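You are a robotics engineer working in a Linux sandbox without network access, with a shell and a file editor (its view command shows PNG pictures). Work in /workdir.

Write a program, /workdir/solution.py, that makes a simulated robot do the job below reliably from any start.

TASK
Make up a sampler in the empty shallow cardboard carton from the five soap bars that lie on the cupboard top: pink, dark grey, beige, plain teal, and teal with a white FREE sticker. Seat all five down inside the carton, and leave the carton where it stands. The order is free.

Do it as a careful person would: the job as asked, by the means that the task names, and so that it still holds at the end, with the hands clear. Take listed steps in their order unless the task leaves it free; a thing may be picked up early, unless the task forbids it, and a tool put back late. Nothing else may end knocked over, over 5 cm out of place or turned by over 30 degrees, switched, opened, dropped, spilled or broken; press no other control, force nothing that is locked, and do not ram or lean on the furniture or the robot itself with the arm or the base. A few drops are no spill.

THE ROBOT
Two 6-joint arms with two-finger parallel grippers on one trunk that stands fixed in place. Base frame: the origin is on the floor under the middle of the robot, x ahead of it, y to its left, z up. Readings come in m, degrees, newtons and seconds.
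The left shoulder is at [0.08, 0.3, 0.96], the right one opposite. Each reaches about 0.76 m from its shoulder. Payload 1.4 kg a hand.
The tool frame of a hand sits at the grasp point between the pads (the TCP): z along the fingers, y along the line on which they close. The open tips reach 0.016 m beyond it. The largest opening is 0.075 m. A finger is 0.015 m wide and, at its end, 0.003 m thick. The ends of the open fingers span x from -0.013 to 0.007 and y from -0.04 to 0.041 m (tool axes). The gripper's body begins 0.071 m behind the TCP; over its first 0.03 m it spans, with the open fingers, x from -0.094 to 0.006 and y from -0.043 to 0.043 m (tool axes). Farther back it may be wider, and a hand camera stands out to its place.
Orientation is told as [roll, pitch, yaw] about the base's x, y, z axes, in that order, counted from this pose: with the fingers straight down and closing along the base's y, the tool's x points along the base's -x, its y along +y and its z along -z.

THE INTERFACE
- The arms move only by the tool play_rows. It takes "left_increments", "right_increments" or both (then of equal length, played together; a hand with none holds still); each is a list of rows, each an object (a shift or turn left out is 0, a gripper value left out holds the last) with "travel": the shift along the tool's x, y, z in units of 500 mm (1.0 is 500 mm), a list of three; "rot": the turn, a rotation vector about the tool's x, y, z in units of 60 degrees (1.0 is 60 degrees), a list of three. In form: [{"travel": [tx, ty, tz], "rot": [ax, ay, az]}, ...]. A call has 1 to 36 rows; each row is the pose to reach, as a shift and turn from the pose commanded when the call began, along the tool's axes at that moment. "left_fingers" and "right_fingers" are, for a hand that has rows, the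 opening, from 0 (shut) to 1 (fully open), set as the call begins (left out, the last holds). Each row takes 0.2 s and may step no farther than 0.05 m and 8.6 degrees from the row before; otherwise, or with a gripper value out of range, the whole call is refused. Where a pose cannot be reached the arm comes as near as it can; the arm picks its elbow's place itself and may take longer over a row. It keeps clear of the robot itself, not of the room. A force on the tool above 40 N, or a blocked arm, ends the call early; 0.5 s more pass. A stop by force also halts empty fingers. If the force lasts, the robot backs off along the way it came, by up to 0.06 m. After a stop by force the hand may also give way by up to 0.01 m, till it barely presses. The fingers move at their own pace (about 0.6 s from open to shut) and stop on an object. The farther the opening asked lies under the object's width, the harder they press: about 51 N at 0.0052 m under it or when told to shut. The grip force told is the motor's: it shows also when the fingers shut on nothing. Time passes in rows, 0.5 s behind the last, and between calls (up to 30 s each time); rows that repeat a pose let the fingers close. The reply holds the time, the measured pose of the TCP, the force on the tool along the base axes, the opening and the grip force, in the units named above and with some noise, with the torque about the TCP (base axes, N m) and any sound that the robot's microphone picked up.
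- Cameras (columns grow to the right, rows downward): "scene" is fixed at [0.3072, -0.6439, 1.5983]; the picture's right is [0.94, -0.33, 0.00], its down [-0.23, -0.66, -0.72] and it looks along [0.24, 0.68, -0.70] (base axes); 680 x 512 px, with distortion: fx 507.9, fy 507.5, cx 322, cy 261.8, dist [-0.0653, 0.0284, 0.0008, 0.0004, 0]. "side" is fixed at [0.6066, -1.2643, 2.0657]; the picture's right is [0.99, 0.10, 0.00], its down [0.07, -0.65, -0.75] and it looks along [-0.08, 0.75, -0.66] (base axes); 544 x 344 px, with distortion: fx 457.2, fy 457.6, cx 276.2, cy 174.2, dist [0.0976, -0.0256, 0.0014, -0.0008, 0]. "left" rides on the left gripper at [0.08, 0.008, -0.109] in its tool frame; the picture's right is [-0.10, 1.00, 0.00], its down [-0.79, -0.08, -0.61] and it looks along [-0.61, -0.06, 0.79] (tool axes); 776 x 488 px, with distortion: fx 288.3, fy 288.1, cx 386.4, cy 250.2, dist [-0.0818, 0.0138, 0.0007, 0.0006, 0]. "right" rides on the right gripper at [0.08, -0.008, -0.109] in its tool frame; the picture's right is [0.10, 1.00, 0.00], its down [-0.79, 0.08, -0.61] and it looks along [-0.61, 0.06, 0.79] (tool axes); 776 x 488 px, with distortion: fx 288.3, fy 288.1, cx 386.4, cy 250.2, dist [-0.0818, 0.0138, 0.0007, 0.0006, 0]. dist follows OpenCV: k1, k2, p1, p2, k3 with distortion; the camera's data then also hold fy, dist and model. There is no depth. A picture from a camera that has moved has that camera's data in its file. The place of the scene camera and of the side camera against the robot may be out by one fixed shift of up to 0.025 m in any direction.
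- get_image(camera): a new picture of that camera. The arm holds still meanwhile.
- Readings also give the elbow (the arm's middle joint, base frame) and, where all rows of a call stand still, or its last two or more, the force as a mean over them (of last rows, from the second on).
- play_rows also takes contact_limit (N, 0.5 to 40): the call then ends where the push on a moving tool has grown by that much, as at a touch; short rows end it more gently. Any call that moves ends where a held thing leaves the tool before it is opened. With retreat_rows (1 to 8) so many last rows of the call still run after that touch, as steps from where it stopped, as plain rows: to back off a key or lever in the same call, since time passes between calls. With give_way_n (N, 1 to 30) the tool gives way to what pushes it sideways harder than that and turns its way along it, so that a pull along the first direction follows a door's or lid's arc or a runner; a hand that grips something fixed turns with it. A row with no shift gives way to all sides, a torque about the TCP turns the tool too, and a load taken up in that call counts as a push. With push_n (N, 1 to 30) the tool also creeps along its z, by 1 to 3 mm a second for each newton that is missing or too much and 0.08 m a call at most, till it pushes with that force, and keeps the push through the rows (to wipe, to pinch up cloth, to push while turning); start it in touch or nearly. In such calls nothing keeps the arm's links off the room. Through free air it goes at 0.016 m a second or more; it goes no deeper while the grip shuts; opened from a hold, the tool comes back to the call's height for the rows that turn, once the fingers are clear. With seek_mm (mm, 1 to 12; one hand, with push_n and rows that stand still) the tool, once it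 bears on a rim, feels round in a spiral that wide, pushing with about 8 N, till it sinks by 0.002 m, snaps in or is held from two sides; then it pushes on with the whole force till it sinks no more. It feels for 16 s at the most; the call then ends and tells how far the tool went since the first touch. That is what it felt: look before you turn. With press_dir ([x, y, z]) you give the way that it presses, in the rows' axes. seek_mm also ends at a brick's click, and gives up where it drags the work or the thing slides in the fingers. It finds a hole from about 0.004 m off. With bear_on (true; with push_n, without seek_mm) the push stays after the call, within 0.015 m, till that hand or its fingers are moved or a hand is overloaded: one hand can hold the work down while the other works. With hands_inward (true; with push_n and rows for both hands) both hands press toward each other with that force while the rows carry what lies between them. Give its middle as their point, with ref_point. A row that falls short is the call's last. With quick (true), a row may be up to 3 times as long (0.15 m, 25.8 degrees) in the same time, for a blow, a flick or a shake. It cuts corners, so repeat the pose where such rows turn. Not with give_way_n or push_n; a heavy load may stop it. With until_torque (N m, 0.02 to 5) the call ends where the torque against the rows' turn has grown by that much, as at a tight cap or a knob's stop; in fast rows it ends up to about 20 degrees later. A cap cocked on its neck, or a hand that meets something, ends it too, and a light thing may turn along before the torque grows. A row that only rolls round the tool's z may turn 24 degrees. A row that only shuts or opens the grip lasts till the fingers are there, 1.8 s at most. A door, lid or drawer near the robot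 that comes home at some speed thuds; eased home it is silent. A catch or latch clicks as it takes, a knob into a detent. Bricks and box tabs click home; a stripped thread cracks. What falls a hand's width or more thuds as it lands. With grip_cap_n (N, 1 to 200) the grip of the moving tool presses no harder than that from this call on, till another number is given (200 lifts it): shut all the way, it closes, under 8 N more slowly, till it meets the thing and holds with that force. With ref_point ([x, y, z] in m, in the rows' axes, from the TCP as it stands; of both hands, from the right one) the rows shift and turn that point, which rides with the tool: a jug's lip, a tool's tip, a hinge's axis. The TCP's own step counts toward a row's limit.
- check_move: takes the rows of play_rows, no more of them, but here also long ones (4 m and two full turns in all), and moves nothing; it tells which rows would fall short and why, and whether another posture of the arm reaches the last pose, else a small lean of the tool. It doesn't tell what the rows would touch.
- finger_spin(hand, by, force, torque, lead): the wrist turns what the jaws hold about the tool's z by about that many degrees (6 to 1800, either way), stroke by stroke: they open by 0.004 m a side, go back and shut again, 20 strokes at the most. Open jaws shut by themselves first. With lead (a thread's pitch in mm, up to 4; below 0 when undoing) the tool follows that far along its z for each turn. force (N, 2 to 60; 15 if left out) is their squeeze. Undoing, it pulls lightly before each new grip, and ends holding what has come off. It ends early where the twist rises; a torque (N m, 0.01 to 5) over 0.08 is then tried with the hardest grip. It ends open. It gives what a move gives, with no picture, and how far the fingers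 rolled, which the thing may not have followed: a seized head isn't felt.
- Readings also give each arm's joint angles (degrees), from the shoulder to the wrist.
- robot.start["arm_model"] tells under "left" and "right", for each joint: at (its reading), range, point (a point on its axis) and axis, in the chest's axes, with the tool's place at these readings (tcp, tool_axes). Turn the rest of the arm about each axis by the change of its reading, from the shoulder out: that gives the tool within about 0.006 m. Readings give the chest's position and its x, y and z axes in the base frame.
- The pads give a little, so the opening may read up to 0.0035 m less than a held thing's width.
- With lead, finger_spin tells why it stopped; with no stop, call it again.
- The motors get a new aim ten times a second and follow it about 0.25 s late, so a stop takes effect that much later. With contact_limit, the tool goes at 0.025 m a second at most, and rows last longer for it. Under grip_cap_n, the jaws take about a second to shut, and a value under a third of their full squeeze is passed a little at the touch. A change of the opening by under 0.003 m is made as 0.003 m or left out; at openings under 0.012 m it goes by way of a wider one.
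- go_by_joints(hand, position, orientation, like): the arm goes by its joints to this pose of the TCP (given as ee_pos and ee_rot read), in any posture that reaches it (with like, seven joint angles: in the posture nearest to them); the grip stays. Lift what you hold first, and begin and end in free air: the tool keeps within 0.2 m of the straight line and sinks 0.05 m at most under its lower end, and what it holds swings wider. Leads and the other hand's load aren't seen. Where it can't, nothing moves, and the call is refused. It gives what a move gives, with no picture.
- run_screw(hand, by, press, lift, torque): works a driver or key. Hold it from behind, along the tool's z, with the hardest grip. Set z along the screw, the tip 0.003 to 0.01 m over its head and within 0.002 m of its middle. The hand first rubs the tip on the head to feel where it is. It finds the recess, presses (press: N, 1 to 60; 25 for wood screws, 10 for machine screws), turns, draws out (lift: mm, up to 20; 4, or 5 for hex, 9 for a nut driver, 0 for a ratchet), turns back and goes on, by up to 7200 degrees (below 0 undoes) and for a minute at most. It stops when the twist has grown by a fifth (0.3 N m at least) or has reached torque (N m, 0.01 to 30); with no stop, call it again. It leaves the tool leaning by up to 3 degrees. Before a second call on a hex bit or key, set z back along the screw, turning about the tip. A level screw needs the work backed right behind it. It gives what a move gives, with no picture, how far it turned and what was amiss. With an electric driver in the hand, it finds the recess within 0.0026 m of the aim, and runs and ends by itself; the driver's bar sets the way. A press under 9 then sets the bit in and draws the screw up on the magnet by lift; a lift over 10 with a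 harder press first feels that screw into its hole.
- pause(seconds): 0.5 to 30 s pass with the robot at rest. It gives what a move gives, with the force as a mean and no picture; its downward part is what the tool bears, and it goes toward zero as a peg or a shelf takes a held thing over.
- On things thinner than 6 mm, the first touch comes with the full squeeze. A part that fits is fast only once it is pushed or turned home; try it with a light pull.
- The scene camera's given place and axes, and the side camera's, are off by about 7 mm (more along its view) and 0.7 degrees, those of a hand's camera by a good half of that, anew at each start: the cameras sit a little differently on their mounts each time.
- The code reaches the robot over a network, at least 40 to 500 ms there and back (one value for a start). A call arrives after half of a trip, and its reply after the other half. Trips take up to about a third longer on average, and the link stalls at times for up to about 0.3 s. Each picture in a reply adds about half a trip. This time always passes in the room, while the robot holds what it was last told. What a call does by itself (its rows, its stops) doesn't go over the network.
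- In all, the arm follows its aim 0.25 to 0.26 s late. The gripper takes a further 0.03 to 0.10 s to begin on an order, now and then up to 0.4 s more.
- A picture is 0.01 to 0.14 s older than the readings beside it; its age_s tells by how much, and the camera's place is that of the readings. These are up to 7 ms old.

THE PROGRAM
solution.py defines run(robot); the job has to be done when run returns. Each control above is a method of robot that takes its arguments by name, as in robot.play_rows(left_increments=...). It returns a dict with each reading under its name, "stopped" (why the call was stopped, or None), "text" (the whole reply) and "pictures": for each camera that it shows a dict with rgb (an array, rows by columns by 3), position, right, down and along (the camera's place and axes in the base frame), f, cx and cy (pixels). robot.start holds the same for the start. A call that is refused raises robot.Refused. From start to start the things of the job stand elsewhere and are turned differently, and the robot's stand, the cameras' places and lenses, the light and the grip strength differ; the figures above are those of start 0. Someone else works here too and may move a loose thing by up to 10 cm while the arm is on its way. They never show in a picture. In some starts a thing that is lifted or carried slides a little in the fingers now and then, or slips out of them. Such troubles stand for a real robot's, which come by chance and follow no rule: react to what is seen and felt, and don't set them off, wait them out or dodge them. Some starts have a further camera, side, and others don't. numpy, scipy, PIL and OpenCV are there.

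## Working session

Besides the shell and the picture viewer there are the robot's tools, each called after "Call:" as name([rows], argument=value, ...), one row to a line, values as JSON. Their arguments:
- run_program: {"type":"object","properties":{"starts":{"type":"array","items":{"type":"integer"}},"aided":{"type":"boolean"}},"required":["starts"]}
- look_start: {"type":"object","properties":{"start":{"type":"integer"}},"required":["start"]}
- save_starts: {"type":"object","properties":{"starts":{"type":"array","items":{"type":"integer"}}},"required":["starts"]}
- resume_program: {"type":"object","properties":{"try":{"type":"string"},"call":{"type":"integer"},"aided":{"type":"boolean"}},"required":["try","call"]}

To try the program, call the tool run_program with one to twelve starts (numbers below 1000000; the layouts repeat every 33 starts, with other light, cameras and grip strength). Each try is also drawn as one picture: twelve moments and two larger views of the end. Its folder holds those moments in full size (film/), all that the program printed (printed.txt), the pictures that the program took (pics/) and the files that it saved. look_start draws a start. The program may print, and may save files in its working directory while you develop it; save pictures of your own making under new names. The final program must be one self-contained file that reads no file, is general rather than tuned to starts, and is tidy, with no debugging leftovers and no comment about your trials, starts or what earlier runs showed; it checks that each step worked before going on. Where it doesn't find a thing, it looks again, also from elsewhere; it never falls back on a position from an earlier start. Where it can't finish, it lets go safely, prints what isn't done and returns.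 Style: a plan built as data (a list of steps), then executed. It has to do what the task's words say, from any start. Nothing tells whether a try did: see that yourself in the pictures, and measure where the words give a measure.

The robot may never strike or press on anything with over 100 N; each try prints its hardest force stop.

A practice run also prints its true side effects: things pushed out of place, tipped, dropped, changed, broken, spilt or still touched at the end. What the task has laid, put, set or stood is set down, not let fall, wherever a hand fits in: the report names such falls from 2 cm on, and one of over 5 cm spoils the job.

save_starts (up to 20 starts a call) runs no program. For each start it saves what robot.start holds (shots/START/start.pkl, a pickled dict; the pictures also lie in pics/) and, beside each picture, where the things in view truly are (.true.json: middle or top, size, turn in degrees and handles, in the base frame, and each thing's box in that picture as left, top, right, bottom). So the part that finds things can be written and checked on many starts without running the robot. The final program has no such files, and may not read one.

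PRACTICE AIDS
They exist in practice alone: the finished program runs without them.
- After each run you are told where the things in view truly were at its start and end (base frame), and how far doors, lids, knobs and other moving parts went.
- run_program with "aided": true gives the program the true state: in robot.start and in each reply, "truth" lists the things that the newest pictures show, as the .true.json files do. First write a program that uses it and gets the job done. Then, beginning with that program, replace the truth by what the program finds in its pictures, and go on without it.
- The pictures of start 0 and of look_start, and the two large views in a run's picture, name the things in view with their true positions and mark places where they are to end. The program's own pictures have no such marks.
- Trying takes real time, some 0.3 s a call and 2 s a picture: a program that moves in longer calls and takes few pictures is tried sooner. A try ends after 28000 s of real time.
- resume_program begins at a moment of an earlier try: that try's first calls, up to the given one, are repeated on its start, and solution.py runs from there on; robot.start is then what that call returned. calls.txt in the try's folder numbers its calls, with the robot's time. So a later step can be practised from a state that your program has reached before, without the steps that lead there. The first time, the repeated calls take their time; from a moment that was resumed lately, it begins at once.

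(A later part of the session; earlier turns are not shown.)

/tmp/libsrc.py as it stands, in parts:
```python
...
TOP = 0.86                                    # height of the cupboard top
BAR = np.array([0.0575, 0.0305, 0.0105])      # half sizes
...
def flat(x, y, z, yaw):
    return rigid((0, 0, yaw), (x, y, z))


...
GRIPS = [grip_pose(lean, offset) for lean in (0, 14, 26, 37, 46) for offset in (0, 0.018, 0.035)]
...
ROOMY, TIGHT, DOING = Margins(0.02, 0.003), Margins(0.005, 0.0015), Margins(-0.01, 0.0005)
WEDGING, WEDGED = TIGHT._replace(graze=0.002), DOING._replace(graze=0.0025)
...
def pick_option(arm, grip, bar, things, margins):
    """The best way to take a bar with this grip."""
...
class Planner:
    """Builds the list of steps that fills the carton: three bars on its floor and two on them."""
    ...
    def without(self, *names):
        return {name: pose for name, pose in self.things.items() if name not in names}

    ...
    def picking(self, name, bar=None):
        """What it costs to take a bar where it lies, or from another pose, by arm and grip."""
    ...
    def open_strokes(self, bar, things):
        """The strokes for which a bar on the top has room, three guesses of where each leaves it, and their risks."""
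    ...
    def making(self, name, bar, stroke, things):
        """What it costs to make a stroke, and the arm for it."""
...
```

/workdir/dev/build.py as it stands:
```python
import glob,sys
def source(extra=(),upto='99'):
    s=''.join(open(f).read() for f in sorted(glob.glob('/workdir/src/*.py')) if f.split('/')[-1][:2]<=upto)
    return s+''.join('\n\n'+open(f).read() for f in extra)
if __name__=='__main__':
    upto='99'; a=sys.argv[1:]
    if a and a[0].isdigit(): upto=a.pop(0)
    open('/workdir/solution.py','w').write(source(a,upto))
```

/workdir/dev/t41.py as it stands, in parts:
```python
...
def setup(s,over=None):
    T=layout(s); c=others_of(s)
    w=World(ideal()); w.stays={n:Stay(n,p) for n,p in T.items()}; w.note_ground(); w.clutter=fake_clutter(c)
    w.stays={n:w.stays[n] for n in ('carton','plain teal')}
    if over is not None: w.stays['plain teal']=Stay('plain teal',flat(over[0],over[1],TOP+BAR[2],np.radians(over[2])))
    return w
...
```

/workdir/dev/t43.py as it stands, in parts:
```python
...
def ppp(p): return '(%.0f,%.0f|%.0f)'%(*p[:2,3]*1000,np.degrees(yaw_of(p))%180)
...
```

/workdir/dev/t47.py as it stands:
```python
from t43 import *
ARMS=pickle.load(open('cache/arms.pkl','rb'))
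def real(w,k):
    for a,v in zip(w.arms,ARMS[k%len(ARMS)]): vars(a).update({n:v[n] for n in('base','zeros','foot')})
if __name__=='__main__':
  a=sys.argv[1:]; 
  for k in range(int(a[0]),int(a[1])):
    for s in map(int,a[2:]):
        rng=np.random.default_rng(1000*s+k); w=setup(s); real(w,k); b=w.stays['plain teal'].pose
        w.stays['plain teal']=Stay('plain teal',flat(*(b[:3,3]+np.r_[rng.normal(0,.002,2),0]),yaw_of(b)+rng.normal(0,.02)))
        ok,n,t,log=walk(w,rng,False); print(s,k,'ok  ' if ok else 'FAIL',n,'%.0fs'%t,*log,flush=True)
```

```bash
cd /workdir/dev; cat > t56.py <<'EOF'
from t47 import *
w=setup(31,(.707,.079,130)); real(w,4); P=Planner(w,[],{}); name='plain teal'; others=P.without(name); P.margins=TIGHT; bar=P.things[name]
print(P.picking(name).min())
for m in (WEDGING,DOING,WEDGED): P.margins=m; print(m,P.picking(name).min())
P.margins=TIGHT
S,E,Rk=P.open_strokes(bar,others)
for s,e,r in zip(S,E,Rk):
    c=P.making(name,bar,s,others)[0]
    if np.isfinite(c): print((s.spot@bar[:3,:2]*1000).round(),(s.travel@bar[:3,:2]*1000).round(),ppp(e[1]),'risk %.1f mk %.1f'%(r,c),'pick',P.picking(name,e[1]).min())
for x in np.arange(.73,.685,-.005):
    row=[]
    for y in np.arange(.095,.064,-.005):
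        ok=[a for a in range(110,150,3) if np.isfinite(min(pick_option(P.arms[0],g,flat(x,y,TOP+BAR[2],np.radians(a)),others,TIGHT).cost for g in GRIPS[-2:]))]
        row.append('%5d-%d'%(ok[0],ok[-1]) if ok else '        .')
    print('%.0f'%(x*1000),*row)
EOF
python3 t56.py
```

```text
inf
Margins(slack=0.005, least=0.0015, ample=0.01, rise=3, graze=0.002) inf
Margins(slack=-0.01, least=0.0005, ample=0.01, rise=3, graze=0) inf
Margins(slack=-0.01, least=0.0005, ample=0.01, rise=3, graze=0.0025) 4.643203957180196
[ 57. -20.] [-26.  15.] (716,62|129) risk 0.5 mk 0.4 pick inf
[ 57. -20.] [-52.  30.] (728,38|130) risk 0.3 mk 0.8 pick inf
[ 57. -20.] [-30.   0.] (717,61|126) risk 0.4 mk 0.5 pick inf
[ 57. -20.] [-60.   0.] (731,36|120) risk 0.3 mk 0.9 pick inf
[ 57. -20.] [-90.   0.] (742,12|113) risk 0.3 mk 1.8 pick inf
[ 57. -20.] [-26. -15.] (719,68|122) risk 0.4 mk 0.4 pick inf
[ 57. -20.] [-52. -30.] (731,54|112) risk 0.5 mk 0.6 pick inf
[ 57. -20.] [-78. -45.] (737,47|107) risk 0.6 mk 2.4 pick inf
[ 57. -10.] [-26.  15.] (716,62|131) risk 0.7 mk 0.4 pick inf
[ 57. -10.] [-52.  30.] (730,40|135) risk 0.6 mk 1.4 pick inf
[ 57. -10.] [-30.   0.] (719,61|128) risk 0.4 mk 0.5 pick inf
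[ 57. -10.] [-60.   0.] (736,37|125) risk 0.4 mk 0.9 pick inf
[ 57. -10.] [-90.   0.] (752,12|121) risk 0.2 mk 2.5 pick inf
[ 57. -10.] [-26. -15.] (720,67|124) risk 0.4 mk 0.5 pick inf
[ 57. -10.] [-52. -30.] (735,51|115) risk 0.4 mk 0.8 pick inf
[ 57. -10.] [-78. -45.] (746,37|107) risk 0.6 mk 2.1 pick inf
[57.  0.] [-26.  15.] (717,63|134) risk 0.9 mk 0.5 pick inf
[57.  0.] [-52.  30.] (730,43|140) risk 1.0 mk 2.9 pick inf
[57.  0.] [-30.   0.] (721,62|130) risk 0.4 mk 0.5 pick inf
[57.  0.] [-60.   0.] (740,39|130) risk 0.3 mk 0.7 pick inf
[57.  0.] [-90.   0.] (760,16|130) risk 0.2 mk 2.7 pick inf
[57.  0.] [-26. -15.] (722,67|126) risk 0.4 mk 0.5 pick inf
[57.  0.] [-52. -30.] (739,50|120) risk 0.4 mk 0.8 pick inf
[57.  0.] [-78. -45.] (753,34|112) risk 0.5 mk 2.0 pick inf
[57. 10.] [-26.  15.] (716,64|136) risk 1.0 mk 1.4 pick inf
[57. 10.] [-30.   0.] (722,64|132) risk 0.3 mk 0.5 pick inf
[57. 10.] [-60.   0.] (744,43|135) risk 0.3 mk 1.2 pick inf
[57. 10.] [-90.   0.] (765,23|139) risk 0.1 mk 2.7 pick inf
[57. 10.] [-26. -15.] (722,67|129) risk 0.4 mk 0.5 pick inf
[57. 10.] [-52. -30.] (742,50|125) risk 0.3 mk 0.9 pick inf
[57. 10.] [-78. -45.] (759,33|119) risk 0.4 mk 1.5 pick inf
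[57. 20.] [-30.   0.] (723,66|134) risk 0.3 mk 1.0 pick inf
[57. 20.] [-60.   0.] (745,48|140) risk 0.3 mk 1.8 pick inf
[57. 20.] [-26. -15.] (722,67|131) risk 0.4 mk 0.5 pick inf
[57. 20.] [-52. -30.] (744,51|130) risk 0.3 mk 0.8 pick inf
[57. 20.] [-78. -45.] (764,34|127) risk 0.3 mk 1.4 pick inf
730   131-149   134-143   137-137         .         .         .         .
725   128-149   131-146   131-140   134-134         .         .         .
720   125-149   128-143   128-140   128-134         .         .         .
715   125-146   125-140   125-137   125-131         .         .         .
710   122-143   122-137   122-134   122-128         .         .         .
705   119-140   119-134   119-131   119-125         .         .         .
700   116-140   119-134   119-125   119-119         .         .         .
695   116-140   116-134   116-125   116-116         .         .         .
690   113-140   113-134   113-128   113-113         .         .         .
```

```bash
cd /workdir/dev; python3 build.py logx.py
```

```text
(no output)
```

Call:
run_program(starts=[1045,1047,1052,1031,1023,1027,1040,1039,1054,1026,1032,1034], aided=true)

```text
start 1045: the program ran to its end; ended at 472 s after 252 calls; force stops 0; side effects: none; picture: runs/040_start1045/film.png
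truly, at the start (base frame, m): soap bar middle [0.485, 0.091, 0.87], turned 108.0 degrees; soap carton middle [0.639, -0.019, 0.891], turned -94.0 degrees; soap bar middle [0.546, -0.342, 0.87], turned 164.0 degrees; soap bar middle [0.55, 0.292, 0.87], turned 150.0 degrees; soap bar middle [0.79, 0.23, 0.87], turned 20.0 degrees; stickered soap bar middle [0.53, -0.25, 0.87], turned 0.0 degrees; right cupboard door middle [0.431, -0.474, 0.67], turned to 0.0 degrees (shut 0.0, open 108.0); left cupboard door middle [0.431, 0.074, 0.67], turned to 0.0 degrees (shut 0.0, open 108.0); kitchen scale middle [0.6, -0.56, 0.869], turned -90.0 degrees; kitchen scale tare button middle [0.514, -0.615, 0.879], slid to -0.0 (shut 0.0, open 0.002); rubber stamp middle [0.802, -0.4, 0.899], turned -90.0 degrees
truly, at the end (base frame, m): soap bar middle [0.643, 0.042, 0.895], turned 161.0 degrees; soap carton middle [0.639, -0.019, 0.891], turned -94.0 degrees; soap bar middle [0.648, -0.014, 0.874], turned 178.0 degrees; soap bar middle [0.65, 0.052, 0.874], turned 177.0 degrees; soap bar middle [0.637, -0.047, 0.895], turned -19.0 degrees; stickered soap bar middle [0.64, -0.096, 0.874], turned -3.0 degrees; kitchen scale tare button middle [0.514, -0.615, 0.879], slid to -0.0 (shut 0.0, open 0.002); kitchen scale middle [0.6, -0.56, 0.869], turned -90.0 degrees
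truly, parts that move: right cupboard door turns from 0 (shut) to 108 (open) degrees: 0 at the start, 0 to 0 on the way, 0 at the end; left cupboard door turns from 0 (shut) to 108 (open) degrees: 0 at the start, 0 to 0 on the way, 0 at the end; kitchen scale tare button slides from 0 (shut) to 2 (open) mm: -0 at the start, -0 to -0 on the way, -0 at the end
All five bars are seated in the carton.

start 1047: the program ran to its end; ended at 388 s after 216 calls; force stops 0; side effects: none; picture: runs/040_start1047/film.png
truly, at the start (base frame, m): soap bar middle [0.483, 0.167, 0.87], turned -96.0 degrees; soap carton middle [0.55, -0.04, 0.891], turned -90.0 degrees; soap bar middle [0.605, -0.419, 0.87], turned 175.0 degrees; soap bar middle [0.617, 0.286, 0.87], turned -142.0 degrees; soap bar middle [0.731, 0.118, 0.87], turned 47.0 degrees; stickered soap bar middle [0.538, -0.238, 0.87], turned 23.0 degrees; right cupboard door middle [0.431, -0.474, 0.67], turned to 0.0 degrees (shut 0.0, open 108.0); left cupboard door middle [0.431, 0.074, 0.67], turned to 0.0 degrees (shut 0.0, open 108.0); kitchen scale middle [0.6, -0.56, 0.869], turned -90.0 degrees; kitchen scale tare button middle [0.514, -0.615, 0.879], slid to -0.0 (shut 0.0, open 0.002); rubber stamp middle [0.802, -0.4, 0.899], turned -90.0 degrees
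truly, at the end (base frame, m): soap bar middle [0.556, -0.041, 0.874], turned 0.0 degrees; soap carton middle [0.55, -0.04, 0.891], turned -90.0 degrees; soap bar middle [0.56, -0.096, 0.895], turned -180.0 degrees; soap bar middle [0.552, 0.044, 0.874], turned -179.0 degrees; soap bar middle [0.55, 0.008, 0.895], turned -89.0 degrees; stickered soap bar middle [0.545, -0.124, 0.874], turned -1.0 degrees; kitchen scale tare button middle [0.514, -0.615, 0.879], slid to -0.0 (shut 0.0, open 0.002); kitchen scale middle [0.6, -0.56, 0.869], turned -90.0 degrees
truly, parts that move: right cupboard door turns from 0 (shut) to 108 (open) degrees: 0 at the start, 0 to 0 on the way, 0 at the end; left cupboard door turns from 0 (shut) to 108 (open) degrees: 0 at the start, 0 to 0 on the way, 0 at the end; kitchen scale tare button slides from 0 (shut) to 2 (open) mm: -0 at the start, -0 to -0 on the way, -0 at the end
All five bars are seated in the carton.

start 1052: the program ran to its end; ended at 470 s after 223 calls; force stops 0; side effects: none; picture: runs/040_start1052/film.png
truly, at the start (base frame, m): soap bar middle [0.502, 0.213, 0.87], turned -29.0 degrees; soap carton middle [0.55, 0.01, 0.891], turned -90.0 degrees; soap bar middle [0.558, -0.346, 0.87], turned -106.0 degrees; soap bar middle [0.494, 0.349, 0.87], turned -153.0 degrees; soap bar middle [0.713, 0.128, 0.87], turned 16.0 degrees; stickered soap bar middle [0.493, -0.182, 0.87], turned 9.0 degrees; right cupboard door middle [0.431, -0.424, 0.67], turned to 0.0 degrees (shut 0.0, open 108.0); left cupboard door middle [0.431, 0.124, 0.67], turned to 0.0 degrees (shut 0.0, open 108.0); kitchen scale tare button middle [0.514, -0.565, 0.879], slid to -0.0 (shut 0.0, open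 0.002); kitchen scale middle [0.6, -0.51, 0.869], turned -90.0 degrees; rubber stamp middle [0.802, -0.35, 0.899], turned -90.0 degrees
truly, at the end (base frame, m): soap bar middle [0.55, -0.075, 0.874], turned -1.0 degrees; soap carton middle [0.55, 0.01, 0.891], turned -90.0 degrees; soap bar middle [0.55, -0.05, 0.895], turned -165.0 degrees; soap bar middle [0.544, 0.094, 0.874], turned -179.0 degrees; soap bar middle [0.551, 0.055, 0.895], turned -75.0 degrees; stickered soap bar middle [0.565, 0.012, 0.874], turned 1.0 degrees; kitchen scale tare button middle [0.514, -0.565, 0.879], slid to -0.0 (shut 0.0, open 0.002); kitchen scale middle [0.6, -0.51, 0.869], turned -90.0 degrees
truly, parts that move: right cupboard door turns from 0 (shut) to 108 (open) degrees: 0 at the start, 0 to 0 on the way, 0 at the end; left cupboard door turns from 0 (shut) to 108 (open) degrees: 0 at the start, 0 to 0 on the way, 0 at the end; kitchen scale tare button slides from 0 (shut) to 2 (open) mm: -0 at the start, -0 to -0 on the way, -0 at the end
All five bars are seated in the carton.

start 1031: the program ran to its end; ended at 420 s after 206 calls; force stops 0; side effects: none; picture: runs/040_start1031/film.png
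truly, at the start (base frame, m): soap bar middle [0.497, 0.145, 0.87], turned -5.0 degrees; soap carton middle [0.5, -0.04, 0.891], turned -90.0 degrees; soap bar middle [0.459, -0.397, 0.87], turned 38.0 degrees; soap bar middle [0.446, 0.28, 0.87], turned -19.0 degrees; soap bar middle [0.657, 0.07, 0.87], turned 124.0 degrees; stickered soap bar middle [0.508, -0.25, 0.87], turned 72.0 degrees; right cupboard door middle [0.381, -0.474, 0.67], turned to 0.0 degrees (shut 0.0, open 108.0); kitchen scale middle [0.55, -0.56, 0.869], turned -90.0 degrees; kitchen scale tare button middle [0.464, -0.615, 0.879], slid to -0.0 (shut 0.0, open 0.002); left cupboard door middle [0.381, 0.074, 0.67], turned to 0.0 degrees (shut 0.0, open 108.0); rubber stamp middle [0.752, -0.4, 0.899], turned -90.0 degrees
truly, at the end (base frame, m): soap bar middle [0.508, -0.003, 0.895], turned 1.0 degrees; soap carton middle [0.5, -0.04, 0.891], turned -90.0 degrees; soap bar middle [0.51, -0.122, 0.874], turned 0.0 degrees; soap bar middle [0.506, -0.041, 0.874], turned 0.0 degrees; soap bar middle [0.51, -0.096, 0.895], turned 180.0 degrees; stickered soap bar middle [0.51, 0.044, 0.874], turned 0.0 degrees; kitchen scale tare button middle [0.464, -0.615, 0.879], slid to -0.0 (shut 0.0, open 0.002); kitchen scale middle [0.55, -0.56, 0.869], turned -90.0 degrees; right cupboard door middle [0.381, -0.474, 0.67], turned to 0.0 degrees (shut 0.0, open 108.0)
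truly, parts that move: right cupboard door turns from 0 (shut) to 108 (open) degrees: 0 at the start, 0 to 0 on the way, 0 at the end; kitchen scale tare button slides from 0 (shut) to 2 (open) mm: -0 at the start, -0 to -0 on the way, -0 at the end; left cupboard door turns from 0 (shut) to 108 (open) degrees: 0 at the start, 0 to 0 on the way, 0 at the end
All five bars are seated in the carton.

start 1023: the program ran to its end; ended at 1690 s after 800 calls; force stops 0; side effects: carton oat was pushed out of place; packed mint top was dropped, not set down; picture: runs/040_start1023/film.png
truly, at the start (base frame, m): soap bar middle [0.476, 0.223, 0.87], turned 94.0 degrees; soap carton middle [0.67, 0.019, 0.891], turned 8.0 degrees; soap bar middle [0.494, -0.327, 0.87], turned -94.0 degrees; soap bar middle [0.586, 0.347, 0.87], turned 12.0 degrees; soap bar middle [0.726, 0.278, 0.87], turned -88.0 degrees; stickered soap bar middle [0.606, -0.298, 0.87], turned 69.0 degrees; right cupboard door middle [0.431, -0.424, 0.67], turned to 0.0 degrees (shut 0.0, open 108.0); left cupboard door middle [0.431, 0.124, 0.67], turned to 0.0 degrees (shut 0.0, open 108.0); kitchen scale tare button middle [0.514, -0.565, 0.879], slid to -0.0 (shut 0.0, open 0.002); kitchen scale middle [0.6, -0.51, 0.869], turned -90.0 degrees; rubber stamp middle [0.802, -0.35, 0.899], turned -90.0 degrees
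truly, at the end (base frame, m): soap bar middle [0.838, 0.067, 0.874], turned 104.0 degrees; soap carton middle [0.743, 0.051, 0.891], turned 14.0 degrees; soap bar middle [0.714, 0.038, 0.874], turned 105.0 degrees; soap bar middle [0.778, 0.052, 0.874], turned -76.0 degrees; soap bar middle [0.694, 0.026, 0.895], turned 180.0 degrees; stickered soap bar middle [0.653, 0.013, 0.874], turned -76.0 degrees; kitchen scale tare button middle [0.514, -0.565, 0.879], slid to -0.0 (shut 0.0, open 0.002); kitchen scale middle [0.6, -0.51, 0.869], turned -90.0 degrees; right cupboard door middle [0.431, -0.424, 0.67], turned to 0.0 degrees (shut 0.0, open 108.0)
truly, parts that move: right cupboard door turns from 0 (shut) to 108 (open) degrees: 0 at the start, 0 to 0 on the way, 0 at the end; left cupboard door turns from 0 (shut) to 108 (open) degrees: 0 at the start, 0 to 0 on the way, 0 at the end; kitchen scale tare button slides from 0 (shut) to 2 (open) mm: -0 at the start, -0 to -0 on the way, -0 at the end
Planning anew: the left arm was stopped: stopped in row 8 (left hand): the held thing left the tool; the commanded pose is now the measured one.
Planning anew: the left arm was stopped: stopped in row 12 (left hand): the held thing left the tool; the commanded pose is now the measured one.
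Planning anew: the stickered teal is not where it was.
Planning anew: the carton is not where it was.
All five bars are seated in the carton.
The stickered teal bar has slipped from the fingers and could not be taken up again.

start 1027: the program ran to its end; ended at 652 s after 334 calls; force stops 0; side effects: none; picture: runs/040_start1027/film.png
truly, at the start (base frame, m): soap bar middle [0.482, 0.171, 0.87], turned 71.0 degrees; soap carton middle [0.624, -0.063, 0.891], turned 165.0 degrees; soap bar middle [0.653, -0.36, 0.87], turned 3.0 degrees; soap bar middle [0.608, 0.279, 0.87], turned 90.0 degrees; soap bar middle [0.71, 0.127, 0.87], turned -86.0 degrees; stickered soap bar middle [0.49, -0.322, 0.87], turned 82.0 degrees; right cupboard door middle [0.431, -0.474, 0.67], turned to 0.0 degrees (shut 0.0, open 108.0); left cupboard door middle [0.431, 0.074, 0.67], turned to 0.0 degrees (shut 0.0, open 108.0); kitchen scale middle [0.6, -0.56, 0.869], turned -90.0 degrees; kitchen scale tare button middle [0.514, -0.615, 0.879], slid to -0.0 (shut 0.0, open 0.002); rubber stamp middle [0.802, -0.4, 0.899], turned -90.0 degrees
truly, at the end (base frame, m): soap bar middle [0.689, -0.09, 0.874], turned 70.0 degrees; soap carton middle [0.624, -0.063, 0.891], turned 165.0 degrees; soap bar middle [0.548, -0.048, 0.874], turned 73.0 degrees; soap bar middle [0.684, -0.078, 0.895], turned 63.0 degrees; soap bar middle [0.581, -0.033, 0.895], turned -15.0 degrees; stickered soap bar middle [0.625, -0.053, 0.874], turned 75.0 degrees; kitchen scale tare button middle [0.514, -0.615, 0.879], slid to -0.0 (shut 0.0, open 0.002); kitchen scale middle [0.6, -0.56, 0.869], turned -90.0 degrees
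truly, parts that move: right cupboard door turns from 0 (shut) to 108 (open) degrees: 0 at the start, 0 to 0 on the way, 0 at the end; left cupboard door turns from 0 (shut) to 108 (open) degrees: 0 at the start, 0 to 0 on the way, 0 at the end; kitchen scale tare button slides from 0 (shut) to 2 (open) mm: -0 at the start, -0 to -0 on the way, -0 at the end
Planning anew: the left arm was stopped: stopped in row 7 (left hand): the held thing left the tool; the commanded pose is now the measured one.
All five bars are seated in the carton.

start 1040: the program ran to its end; ended at 860 s after 444 calls; force stops 0; side effects: none; picture: runs/040_start1040/film.png
truly, at the start (base frame, m): soap bar middle [0.529, 0.18, 0.87], turned 4.0 degrees; soap carton middle [0.69, -0.073, 0.891], turned -20.0 degrees; soap bar middle [0.534, -0.373, 0.87], turned -133.0 degrees; soap bar middle [0.491, 0.311, 0.87], turned 29.0 degrees; soap bar middle [0.698, 0.254, 0.87], turned 136.0 degrees; stickered soap bar middle [0.534, -0.261, 0.87], turned -2.0 degrees; right cupboard door middle [0.431, -0.474, 0.67], turned to 0.0 degrees (shut 0.0, open 108.0); left cupboard door middle [0.431, 0.074, 0.67], turned to 0.0 degrees (shut 0.0, open 108.0); kitchen scale middle [0.6, -0.56, 0.869], turned -90.0 degrees; rubber stamp middle [0.802, -0.4, 0.899], turned -90.0 degrees
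truly, at the end (base frame, m): soap bar middle [0.641, -0.046, 0.874], turned 69.0 degrees; soap carton middle [0.692, -0.074, 0.891], turned -20.0 degrees; soap bar middle [0.774, -0.106, 0.874], turned -114.0 degrees; soap bar middle [0.719, -0.083, 0.895], turned 56.0 degrees; soap bar middle [0.635, -0.052, 0.895], turned -126.0 degrees; stickered soap bar middle [0.709, -0.076, 0.874], turned 67.0 degrees; kitchen scale tare button middle [0.514, -0.615, 0.879], slid to -0.0 (shut 0.0, open 0.002); kitchen scale middle [0.6, -0.56, 0.869], turned -90.0 degrees
truly, parts that move: right cupboard door turns from 0 (shut) to 108 (open) degrees: 0 at the start, 0 to 0 on the way, 0 at the end; left cupboard door turns from 0 (shut) to 108 (open) degrees: 0 at the start, 0 to 0 on the way, 0 at the end; kitchen scale tare button slides from 0 (shut) to 2 (open) mm: -0 at the start, -0 to -0 on the way, -0 at the end
Planning anew: the dark grey bar did not slide.
Planning anew: there is no way to take the pink bar.
All five bars are seated in the carton.

start 1039: the program ran to its end; ended at 577 s after 282 calls; force stops 0; side effects: none; picture: runs/040_start1039/film.png
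truly, at the start (base frame, m): soap bar middle [0.535, 0.272, 0.87], turned -156.0 degrees; soap carton middle [0.629, 0.046, 0.891], turned -47.0 degrees; soap bar middle [0.654, -0.289, 0.87], turned 32.0 degrees; soap bar middle [0.523, 0.391, 0.87], turned 5.0 degrees; soap bar middle [0.685, 0.27, 0.87], turned 137.0 degrees; stickered soap bar middle [0.505, -0.267, 0.87], turned -105.0 degrees; right cupboard door middle [0.431, -0.374, 0.67], turned to 0.0 degrees (shut 0.0, open 108.0); kitchen scale tare button middle [0.514, -0.515, 0.879], slid to -0.0 (shut 0.0, open 0.002); left cupboard door middle [0.431, 0.174, 0.67], turned to 0.0 degrees (shut 0.0, open 108.0); kitchen scale middle [0.6, -0.46, 0.869], turned -90.0 degrees; rubber stamp middle [0.802, -0.3, 0.899], turned -90.0 degrees
truly, at the end (base frame, m): soap bar middle [0.69, -0.03, 0.874], turned -136.0 degrees; soap carton middle [0.629, 0.046, 0.891], turned -47.0 degrees; soap bar middle [0.587, 0.096, 0.895], turned 43.0 degrees; soap bar middle [0.641, 0.033, 0.874], turned 41.0 degrees; soap bar middle [0.666, 0.003, 0.895], turned -166.0 degrees; stickered soap bar middle [0.586, 0.093, 0.874], turned -137.0 degrees; kitchen scale tare button middle [0.514, -0.515, 0.879], slid to -0.0 (shut 0.0, open 0.002); kitchen scale middle [0.6, -0.46, 0.869], turned -90.0 degrees
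truly, parts that move: right cupboard door turns from 0 (shut) to 108 (open) degrees: 0 at the start, 0 to 0 on the way, 0 at the end; kitchen scale tare button slides from 0 (shut) to 2 (open) mm: -0 at the start, -0 to -0 on the way, -0 at the end; left cupboard door turns from 0 (shut) to 108 (open) degrees: 0 at the start, 0 to 0 on the way, 0 at the end
All five bars are seated in the carton.

start 1054: the program ran to its end; ended at 501 s after 225 calls; force stops 0; side effects: none; picture: runs/040_start1054/film.png
truly, at the start (base frame, m): soap bar middle [0.529, 0.159, 0.87], turned -5.0 degrees; soap carton middle [0.565, -0.044, 0.891], turned 90.0 degrees; soap bar middle [0.587, -0.366, 0.87], turned 12.0 degrees; soap bar middle [0.521, 0.263, 0.87], turned -157.0 degrees; soap bar middle [0.723, 0.079, 0.87], turned 113.0 degrees; stickered soap bar middle [0.53, -0.25, 0.87], turned 0.0 degrees; right cupboard door middle [0.431, -0.474, 0.67], turned to 0.0 degrees (shut 0.0, open 108.0); left cupboard door middle [0.431, 0.074, 0.67], turned to 0.0 degrees (shut 0.0, open 108.0); kitchen scale middle [0.6, -0.56, 0.869], turned -90.0 degrees; kitchen scale tare button middle [0.514, -0.615, 0.879], slid to -0.0 (shut 0.0, open 0.002); rubber stamp middle [0.802, -0.4, 0.899], turned -90.0 degrees
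truly, at the end (base frame, m): soap bar middle [0.543, -0.039, 0.874], turned 0.0 degrees; soap carton middle [0.554, -0.044, 0.891], turned 88.0 degrees; soap bar middle [0.551, -0.12, 0.874], turned -3.0 degrees; soap bar middle [0.566, 0.012, 0.895], turned 177.0 degrees; soap bar middle [0.567, -0.093, 0.895], turned 176.0 degrees; stickered soap bar middle [0.568, 0.042, 0.874], turned -2.0 degrees; kitchen scale tare button middle [0.514, -0.615, 0.879], slid to -0.0 (shut 0.0, open 0.002); kitchen scale middle [0.6, -0.56, 0.869], turned -90.0 degrees
truly, parts that move: right cupboard door turns from 0 (shut) to 108 (open) degrees: 0 at the start, 0 to 0 on the way, 0 at the end; left cupboard door turns from 0 (shut) to 108 (open) degrees: 0 at the start, 0 to 0 on the way, 0 at the end; kitchen scale tare button slides from 0 (shut) to 2 (open) mm: -0 at the start, -0 to -0 on the way, -0 at the end
Planning anew: the plain teal bar did not slide.
All five bars are seated in the carton.

start 1026: the program ran to its end; ended at 548 s after 287 calls; force stops 0; side effects: none; picture: runs/040_start1026/film.png
truly, at the start (base frame, m): soap bar middle [0.529, 0.178, 0.87], turned -31.0 degrees; soap carton middle [0.623, -0.024, 0.891], turned 10.0 degrees; soap bar middle [0.447, -0.351, 0.87], turned -107.0 degrees; soap bar middle [0.545, 0.29, 0.87], turned 5.0 degrees; soap bar middle [0.66, 0.196, 0.87], turned -78.0 degrees; stickered soap bar middle [0.439, -0.224, 0.87], turned -173.0 degrees; right cupboard door middle [0.381, -0.474, 0.67], turned to 0.0 degrees (shut 0.0, open 108.0); left cupboard door middle [0.381, 0.074, 0.67], turned to 0.0 degrees (shut 0.0, open 108.0); kitchen scale tare button middle [0.464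, -0.615, 0.879], slid to -0.0 (shut 0.0, open 0.002); kitchen scale middle [0.55, -0.56, 0.869], turned -90.0 degrees
truly, at the end (base frame, m): soap bar middle [0.707, -0.01, 0.874], turned -84.0 degrees; soap carton middle [0.623, -0.024, 0.891], turned 10.0 degrees; soap bar middle [0.561, -0.044, 0.874], turned 100.0 degrees; soap bar middle [0.637, -0.029, 0.874], turned -80.0 degrees; soap bar middle [0.559, -0.033, 0.895], turned -79.0 degrees; stickered soap bar middle [0.667, -0.031, 0.895], turned -171.0 degrees; kitchen scale tare button middle [0.464, -0.615, 0.879], slid to -0.0 (shut 0.0, open 0.002); kitchen scale middle [0.55, -0.56, 0.869], turned -90.0 degrees; right cupboard door middle [0.381, -0.474, 0.67], turned to 0.0 degrees (shut 0.0, open 108.0)
truly, parts that move: right cupboard door turns from 0 (shut) to 108 (open) degrees: 0 at the start, 0 to 0 on the way, 0 at the end; left cupboard door turns from 0 (shut) to 108 (open) degrees: 0 at the start, 0 to 0 on the way, 0 at the end; kitchen scale tare button slides from 0 (shut) to 2 (open) mm: -0 at the start, -0 to -0 on the way, -0 at the end
All five bars are seated in the carton.

start 1032: the program ran to its end; ended at 396 s after 212 calls; force stops 0; side effects: none; picture: runs/040_start1032/film.png
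truly, at the start (base frame, m): soap bar middle [0.47, 0.17, 0.87], turned 0.0 degrees; soap carton middle [0.573, -0.05, 0.891], turned 38.0 degrees; soap bar middle [0.52, -0.386, 0.87], turned -24.0 degrees; soap bar middle [0.466, 0.281, 0.87], turned -76.0 degrees; soap bar middle [0.689, 0.24, 0.87], turned -67.0 degrees; stickered soap bar middle [0.499, -0.267, 0.87], turned 176.0 degrees; right cupboard door middle [0.381, -0.474, 0.67], turned to 0.0 degrees (shut 0.0, open 108.0); kitchen scale middle [0.55, -0.56, 0.869], turned -90.0 degrees; left cupboard door middle [0.381, 0.074, 0.67], turned to 0.0 degrees (shut 0.0, open 108.0); kitchen scale tare button middle [0.464, -0.615, 0.879], slid to -0.0 (shut 0.0, open 0.002); rubber stamp middle [0.752, -0.4, 0.899], turned -90.0 degrees
truly, at the end (base frame, m): soap bar middle [0.516, -0.098, 0.874], turned -67.0 degrees; soap carton middle [0.573, -0.05, 0.891], turned 38.0 degrees; soap bar middle [0.586, -0.048, 0.874], turned -52.0 degrees; soap bar middle [0.64, 0.003, 0.874], turned -51.0 degrees; soap bar middle [0.522, -0.088, 0.895], turned -52.0 degrees; stickered soap bar middle [0.628, -0.027, 0.895], turned -143.0 degrees; kitchen scale tare button middle [0.464, -0.615, 0.879], slid to -0.0 (shut 0.0, open 0.002); kitchen scale middle [0.55, -0.56, 0.869], turned -90.0 degrees; right cupboard door middle [0.381, -0.474, 0.67], turned to 0.0 degrees (shut 0.0, open 108.0)
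truly, parts that move: right cupboard door turns from 0 (shut) to 108 (open) degrees: 0 at the start, 0 to 0 on the way, 0 at the end; left cupboard door turns from 0 (shut) to 108 (open) degrees: 0 at the start, 0 to 0 on the way, 0 at the end; kitchen scale tare button slides from 0 (shut) to 2 (open) mm: -0 at the start, -0 to -0 on the way, -0 at the end
All five bars are seated in the carton.

start 1034: the program ran to its end; ended at 423 s after 196 calls; force stops 0; side effects: none; picture: runs/040_start1034/film.png
truly, at the start (base frame, m): soap bar middle [0.457, 0.222, 0.87], turned -37.0 degrees; soap carton middle [0.536, 0.031, 0.891], turned 179.0 degrees; soap bar middle [0.53, -0.332, 0.87], turned 130.0 degrees; soap bar middle [0.454, 0.37, 0.87], turned -177.0 degrees; soap bar middle [0.74, 0.231, 0.87], turned 25.0 degrees; stickered soap bar middle [0.441, -0.192, 0.87], turned -144.0 degrees; right cupboard door middle [0.381, -0.424, 0.67], turned to 0.0 degrees (shut 0.0, open 108.0); kitchen scale middle [0.55, -0.51, 0.869], turned -90.0 degrees; kitchen scale tare button middle [0.464, -0.565, 0.879], slid to -0.0 (shut 0.0, open 0.002); left cupboard door middle [0.381, 0.124, 0.67], turned to 0.0 degrees (shut 0.0, open 108.0); rubber stamp middle [0.752, -0.35, 0.899], turned -90.0 degrees
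truly, at the end (base frame, m): soap bar middle [0.549, 0.024, 0.874], turned -91.0 degrees; soap carton middle [0.536, 0.031, 0.891], turned 179.0 degrees; soap bar middle [0.465, 0.025, 0.874], turned -90.0 degrees; soap bar middle [0.626, 0.023, 0.874], turned 91.0 degrees; soap bar middle [0.463, 0.027, 0.895], turned -90.0 degrees; stickered soap bar middle [0.555, 0.034, 0.895], turned -106.0 degrees; kitchen scale tare button middle [0.464, -0.565, 0.879], slid to -0.0 (shut 0.0, open 0.002); kitchen scale middle [0.55, -0.51, 0.869], turned -90.0 degrees; right cupboard door middle [0.381, -0.424, 0.67], turned to 0.0 degrees (shut 0.0, open 108.0)
truly, parts that move: right cupboard door turns from 0 (shut) to 108 (open) degrees: 0 at the start, 0 to 0 on the way, 0 at the end; kitchen scale tare button slides from 0 (shut) to 2 (open) mm: -0 at the start, -0 to -0 on the way, -0 at the end; left cupboard door turns from 0 (shut) to 108 (open) degrees: 0 at the start, 0 to 0 on the way, 0 at the end
All five bars are seated in the carton.
```

```bash
cd /workdir; grep -E 'STEP|done|PLAN|TROUBLE|END|Error|SURVEY|HUNT' runs/040_start1023/log.txt | cut -c1-230; echo; grep -E 'STEP|done|TROUBLE|END|Error|SURVEY|HUNT|up w 0.00' runs/040_start1054/log.txt | cut -c1-200 | awk '/STEP.*s:pla/{f=1} f'
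```

```text
SURVEY #28 80s ctsbp cbp ctbp ctb ctbp ctd ctsd cd csd cs csd csbp c(667,16,890|7) t(727,274,870|-89) s(600,-300,870|68) d(487,-328,871|-95) b(587,345,871|11) p(476,223,871|94)
PLAN #28 77s c:pin:L(46,0)>0(-41,0,90) s:pin:R([-30,-3],[39,4])>0(-1,-0,90)
STEP #28 t=198 c:pin:L(46,0)>0(-41,0,90)
  done False (-37,-3,-16|90) carton (667,16,890|7)
PLAN #61 15s s:pin:R([-30,-3],[39,4])>0(3,-3,90)
STEP #61 t=303 s:pin:R([-30,-3],[39,4])>0(3,-3,90)
  done False (1,-2,-14|89) carton (667,17,884|7)
PLAN #81 3s s:pin:L([-30,-3],[39,4])>0(41,-3,89)
STEP #81 t=361 s:pin:L([-30,-3],[39,4])>0(41,-3,89)
  done False (49,-0,-17|96) carton (668,17,890|7)
PLAN #102 4s s:pin:R([-30,-3],[29,6])>0(78,0,91)
STEP #102 t=425 s:pin:R([-30,-3],[29,6])>0(78,0,91)
  done False (73,2,-16|88) carton (668,17,890|7)
PLAN #126 2s s:pin:R([-30,-5],[11,0])>0(85,3,89)
STEP #126 t=486 s:pin:R([-30,-5],[11,0])>0(85,3,89)
  done True (82,3,-16|87) carton (668,17,890|7)
PLAN #146 1s s:pin:R([-30,-7],[11,0])>0(94,4,90)
STEP #146 t=527 s:pin:R([-30,-7],[11,0])>0(94,4,90)
  done True (91,2,-16|89) carton (668,17,890|7)
PLAN #165 12s c:bei:L(46,0)>0(-41,0,90) s:bei:R([-30,-3],[39,4])>0(-1,-0,90)
STEP #165 t=582 c:bei:L(46,0)>0(-41,0,90)
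  done False (-36,-4,-16|-89) carton (668,17,890|7)
PLAN #197 6s s:bei:R([-30,-4],[39,5])>0(4,-4,91)
STEP #197 t=669 s:bei:R([-30,-4],[39,5])>0(4,-4,91)
  done False (-1,-3,-19|-87) carton (669,17,890|7)
PLAN #218 1s s:bei:R([-30,-2],[19,3])>0(18,-4,90)
STEP #218 t=721 s:bei:R([-30,-2],[19,3])>0(18,-4,90)
  done False (13,-1,-16|-90) carton (668,17,890|7)
PLAN #237 1s s:bei:R([-30,-3],[11,1])>0(25,-1,90)
STEP #237 t=751 s:bei:R([-30,-3],[11,1])>0(25,-1,90)
  done False (15,-0,-16|-90) carton (668,17,890|7)
PLAN #255 1s s:bei:L([-30,-3],[11,1])>0(27,-0,90)
STEP #255 t=776 s:bei:L([-30,-3],[11,1])>0(27,-0,90)
  done True (28,-1,-17|-92) carton (668,17,890|7)
PLAN #276 4s c:dar:R(0,0)>T(-208,-152,113) c:dar:L(46,0)>0(-47,-7,90) c:sti:R(26,18)>T(-184,-196,133) c:sti:L(46,35)>1(-28,-7,90) s:pla:L([29,40],[-89,-2])>T(35,242,119)
STEP #276 t=821 c:dar:R(0,0)>T(-208,-152,113)
  done True (-209,-151,-19|113) carton (668,16,890|7)
STEP #306 t=882 c:dar:L(46,0)>0(-47,-7,90)
  done True (-44,-7,-15|90) carton (668,17,890|7)
STEP #334 t=932 c:sti:R(26,18)>T(-184,-196,133)
  done True (-184,-197,-20|-46) carton (668,17,890|7)
STEP #364 t=984 c:sti:L(46,35)>1(-28,-7,90)
  TROUBLE #376 Trouble the left arm was stopped: stopped in row 8 (left hand): the held thing left the tool; the commanded pose is no w 0.0000
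SURVEY #406 25s cbptd cbpd cbpt cbptd cbptd cbptds cbptds cbpds cbs cbptd cbptds cbpds c(669,17,890|7) b(694,20,874|-84) p(757,29,874|95) t(726,275,870|-89) d(626,4,874|97) s(503,-195,871|-39)
PLAN #406 2s c:sti:L(46,18)>1(-37,-0,90) s:pla:L([29,40],[-89,-2])>T(34,242,119)
STEP #406 t=1077 c:sti:L(46,18)>1(-37,-0,90)
  TROUBLE #422 Trouble the left arm was stopped: stopped in row 12 (left hand): the held thing left the tool; the commanded pose is n w 0.0000
SURVEY #449 23s cbpts cbp cbpts cbpts cbpts cbpt cbpts cp cs cbpts cbpts cbps c(669,17,890|7) b(695,20,874|-85) p(757,29,874|95) t(726,275,870|-89) s(593,-2,891|-57 tilt22) d(626,3,874|97)
SURVEY #483 51s ctpbs cpb ctpbs ctpbs ctpbs ctpb ctpbs cp cs ctpbs ctpbs ctpbs ct ctpb ctpb ctpbs cts ctpb ctpbs cpbs ct cpb cpb ctpbs cts cpbs cpbs ctpbs c(668,17,890|7) t(726,275,870|-89) p(757,29,874|95) b(694,20,874|-85) s(592
PLAN #483 2s D:sti:R([13,-20],[38,22])>1(-49,3,116)
STEP #483 t=1277 D:sti:R([13,-20],[38,22])>1(-49,3,116)
  TROUBLE #509 Trouble the stickered teal is not where it was w 0.0749
HUNT stickered teal [621.4  12.6 897. ] 98s None
SURVEY #536 122s cbptd cbp cbpt cbptd cbptd cbptd cbpt cbp cb cbptd cbpt cbpd c(668,16,890|7) b(695,20,874|-85) p(757,29,874|95) t(726,275,870|-89) d(632,6,874|92) s(621,12,895|-58)
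HUNT stickered teal [621.4  12.6 897. ] 119s ('front', np.float64(0.91), '(572,-8,888|-83 tilt25)')
SURVEY #570 171s cbtpds cbp cbtp cbtpds cbtpds cbtpds cbtp cbp cb cbtpd cbtpd cbpd ct cbtp cbtpd cbtpds cts cbtpd cbtp cbpds ct cbp cbp cbtpd ctd cbpd cbpd cbtp c(668,17,890|7) b(694,20,874|-85) t(726,275,870|-89) p(756,29,874|95)
PLAN #570 3s D:sti:L([-3,24],[38,22])>1(-69,-5,90)
STEP #570 t=1743 D:sti:L([-3,24],[38,22])>1(-69,-5,90)
  done False (-94,-17,-17|-89) carton (668,17,890|7)
PLAN #595 4s c:sti:L(46,35)>T(-135,201,113) c:sti:L(46,35)>1(-28,-7,90) s:pla:L([29,40],[-89,-2])>T(35,242,119)
STEP #595 t=1822 c:sti:L(46,35)>T(-135,201,113)
  done False (-127,199,-19|-67) carton (667,16,890|7)
PLAN #643 2s c:sti:L(46,35)>1(-28,-7,90) s:pla:L([29,40],[-89,-2])>T(35,242,119)
STEP #643 t=1940 c:sti:L(46,35)>1(-28,-7,90)
  TROUBLE #685 Trouble the carton is not where it was w 0.0000
HUNT stickered teal [580.8 129.1 897. ] 68s None
SURVEY #712 91s cdt cdbtp cbt cdbtp cdbt cdt cdb cdbp c cdbp cdb cdb c(740,46,890|13) d(710,34,874|104) b(774,47,874|-78) t(760,360,870|-138) p(835,61,874|103)
HUNT stickered teal [580.8 129.1 897. ] 108s ('back', np.float64(0.87), '(654,7,869|-83 tilt4)')
SURVEY #746 153s cdt cbdtp cbt cbdtps cbdt cdt cbd cbdp c cbdp cbd cbd c cbdtp cbdtps cbdps c cbdtp cbdt cd c cbdp cbd cbdp cd - cbdp cd c(740,46,890|13) b(774,47,874|-78) d(710,34,874|104) t(761,361,870|-138) p(835,61,874|104) s(
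PLAN #746 3s s:pla:L([5,-36],[-85,28])>T(68,343,2)
STEP #746 t=2382 s:pla:L([5,-36],[-85,28])>T(68,343,2)
  done False (74,329,-20|173) carton (743,47,890|13)
PLAN #769 3s c:pla:L(46,35)>1(-52,-9,165)
STEP #769 t=2441 c:pla:L(46,35)>1(-52,-9,165)
  done True (-54,-13,5|166) carton (744,47,890|13)
PLAN #798 0s 
END #800 t=2500

STEP #145 t=659 s:pla:L([12,48],[-29,3])>T(125,-153,34)
  up w 0.0000 -2,-1,-8 0,1,1 -2,1,0 | stroke 1,-1,0 2,1,5 1,0,4
  TROUBLE #167 Outdated the plain teal bar did not slide w 0.0751
STEP #169 t=715 s:pla:L([17,31],[-29,1])>T(122,-145,36)
  up w 0.0000 -2,0,-12 0,0,3 0,-1,-4 0,1,-4 -1,0,7 | stroke 2,3,0 1,2,5 -1,-1,4
  done True (123,-148,-19|38) carton (557,-44,890|88)
STEP #192 t=782 c:pla:L(51,50)>1(-47,-7,90)
  done False (-49,-15,5|88) carton (557,-43,890|88)
END #225 t=845
```

View /workdir/runs/040_start1023/film.png

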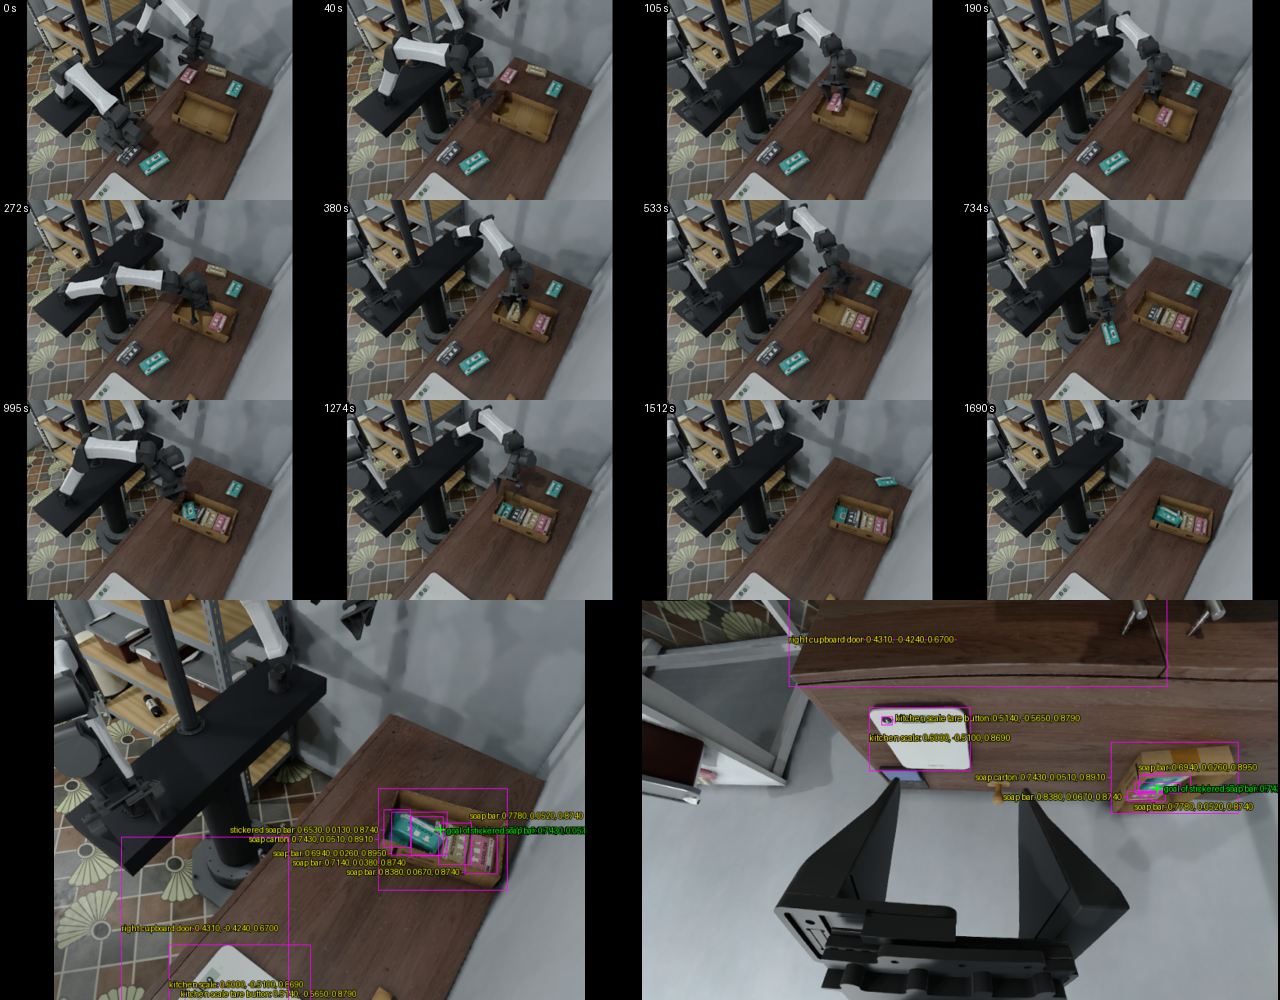

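```bash
cd /workdir; awk '/STEP #570/{f=1} /SURVEY #712/{exit} f' runs/040_start1023/log.txt | cut -c1-220; sed -n '640,690p' runs/040_start1023/calls.txt | cut -c1-200 | head -60
```

```text
STEP #570 t=1743 D:sti:L([-3,24],[38,22])>1(-69,-5,90)
  look #573 c1.4 b2.1 d1.3 s1.8 p2.7 wob 2.5
  look #576 c0.8 b1.3 p1.3 d1.0 s1.7 wob 1.1
  down #580 cost 2.1 lean 38 slack 0.33 0,0,4 -1,0,-1 0,0,-2 0,1,-1 F [-4.2  3.5 -2. ]
  look #586 c0.9 t0.9 b3.7 p2.7 d6.1 wob 1.6
  look #588 c1.4 t1.0 b3.0 d0.7 wob 1.7
  look #590 b4.7 p4.2 c1.5 d1.5 wob 2.4
  look #593 c2.0 b3.0 p2.8 d1.0 wob 2.7
  look #595 c1.6 b4.8 d2.8 s+ wob 2.8
  done False (-94,-17,-17|-89) carton (668,17,890|7)
PLAN #595 4s c:sti:L(46,35)>T(-135,201,113) c:sti:L(46,35)>1(-28,-7,90) s:pla:L([29,40],[-89,-2])>T(35,242,119)
STEP #595 t=1822 c:sti:L(46,35)>T(-135,201,113)
  look #598 c2.3 s3.5 wob 1.9
  look #602 c1.2 wob 1.9
  look #605 c1.9 s3.0 b4.6 wob 2.7
  look #609 c1.3 wob 1.7
  down #612 cost 3.3 lean 46 slack 0.07 1,1,-1 1,-1,1 -1,1,1 F [-12.3   4.6  -0.7]
  up w 0.0631 2,1,-18 -15,6,-20 -7,5,-7 1,0,9 
  look #620  wob 0.0 held None
  look #624  wob 0.0 held None
  down #632 cost 0.0 lean 46 slack 0.72 1,0,1 2,1,-1 7,1,5 8,-1,5 7,-1,5 7,-1,4 3,0,2 2,-1,2 F [-1.5 -0.5 -1.2]
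  release aim (-135,201,-20|113) believed (-130,199,-13|-67)
  up w 0.0669 -3,2,3 1,-1,-1 
  look #637  wob 0.0
  look #639  wob 0.0
  look #641  wob 0.0
  look #643 s+ wob 0.1
  done False (-127,199,-19|-67) carton (667,16,890|7)
PLAN #643 2s c:sti:L(46,35)>1(-28,-7,90) s:pla:L([29,40],[-89,-2])>T(35,242,119)
STEP #643 t=1940 c:sti:L(46,35)>1(-28,-7,90)
  look #645  wob 0.0
  look #647  wob 0.0
  look #649  wob 0.0
  look #651 s1.4 wob 0.4
  look #655  wob 0.0
  look #657  wob 0.0
  look #659  wob 0.0
  look #661  wob 0.0
  look #663 s1.2 wob 0.3
  look #667  wob 0.0
  down #671 cost 0.4 lean 46 slack 0.72 -1,1,-1 3,-1,6 1,-1,6 0,-1,1 F [-2.6 -0.5  4.2]
  up w 0.0631 -4,2,-19 -19,2,-18 -10,1,-9 -1,0,0 
  look #679  wob 0.0 held None
  look #681  wob 0.0 held None
  look #683  wob 0.0 held None
  look #685  wob 0.0 held None
  TROUBLE #685 Trouble the carton is not where it was w 0.0000
HUNT stickered teal [580.8 129.1 897. ] 68s None
640 1344.1 s play_rows
641 1344.1 s get_image
642 1348.9 s play_rows
643 1349.0 s get_image
644 1354.6 s play_rows
645 1354.6 s get_image
646 1358.7 s play_rows
647 1358.7 s get_image
648 1362.1 s play_rows
649 1362.2 s get_image
650 1366.6 s play_rows
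651 1366.7 s get_image
652 1370.3 s play_rows
653 1372.1 s play_rows
654 1373.4 s play_rows
655 1373.5 s get_image
656 1375.7 s play_rows
657 1375.7 s get_image
658 1379.9 s play_rows
659 1379.9 s get_image
660 1383.2 s play_rows
661 1383.3 s get_image
662 1387.6 s play_rows
663 1387.7 s get_image
664 1391.2 s play_rows
665 1393.0 s play_rows
666 1394.5 s play_rows
667 1394.6 s get_image
668 1396.4 s play_rows
669 1398.1 s play_rows
670 1399.7 s play_rows
671 1400.9 s play_rows
672 1407.2 s play_rows
673 1409.2 s play_rows
674 1412.5 s play_rows
675 1413.9 s play_rows
676 1414.8 s play_rows
677 1418.8 s play_rows
678 1422.6 s play_rows
679 1422.6 s get_image
680 1426.7 s play_rows
681 1426.7 s get_image
682 1429.6 s play_rows
683 1429.7 s get_image
684 1433.8 s play_rows
685 1433.8 s get_image
686 1439.7 s play_rows
687 1441.1 s play_rows
688 1443.7 s play_rows
689 1443.7 s get_image
690 1445.7 s play_rows
```

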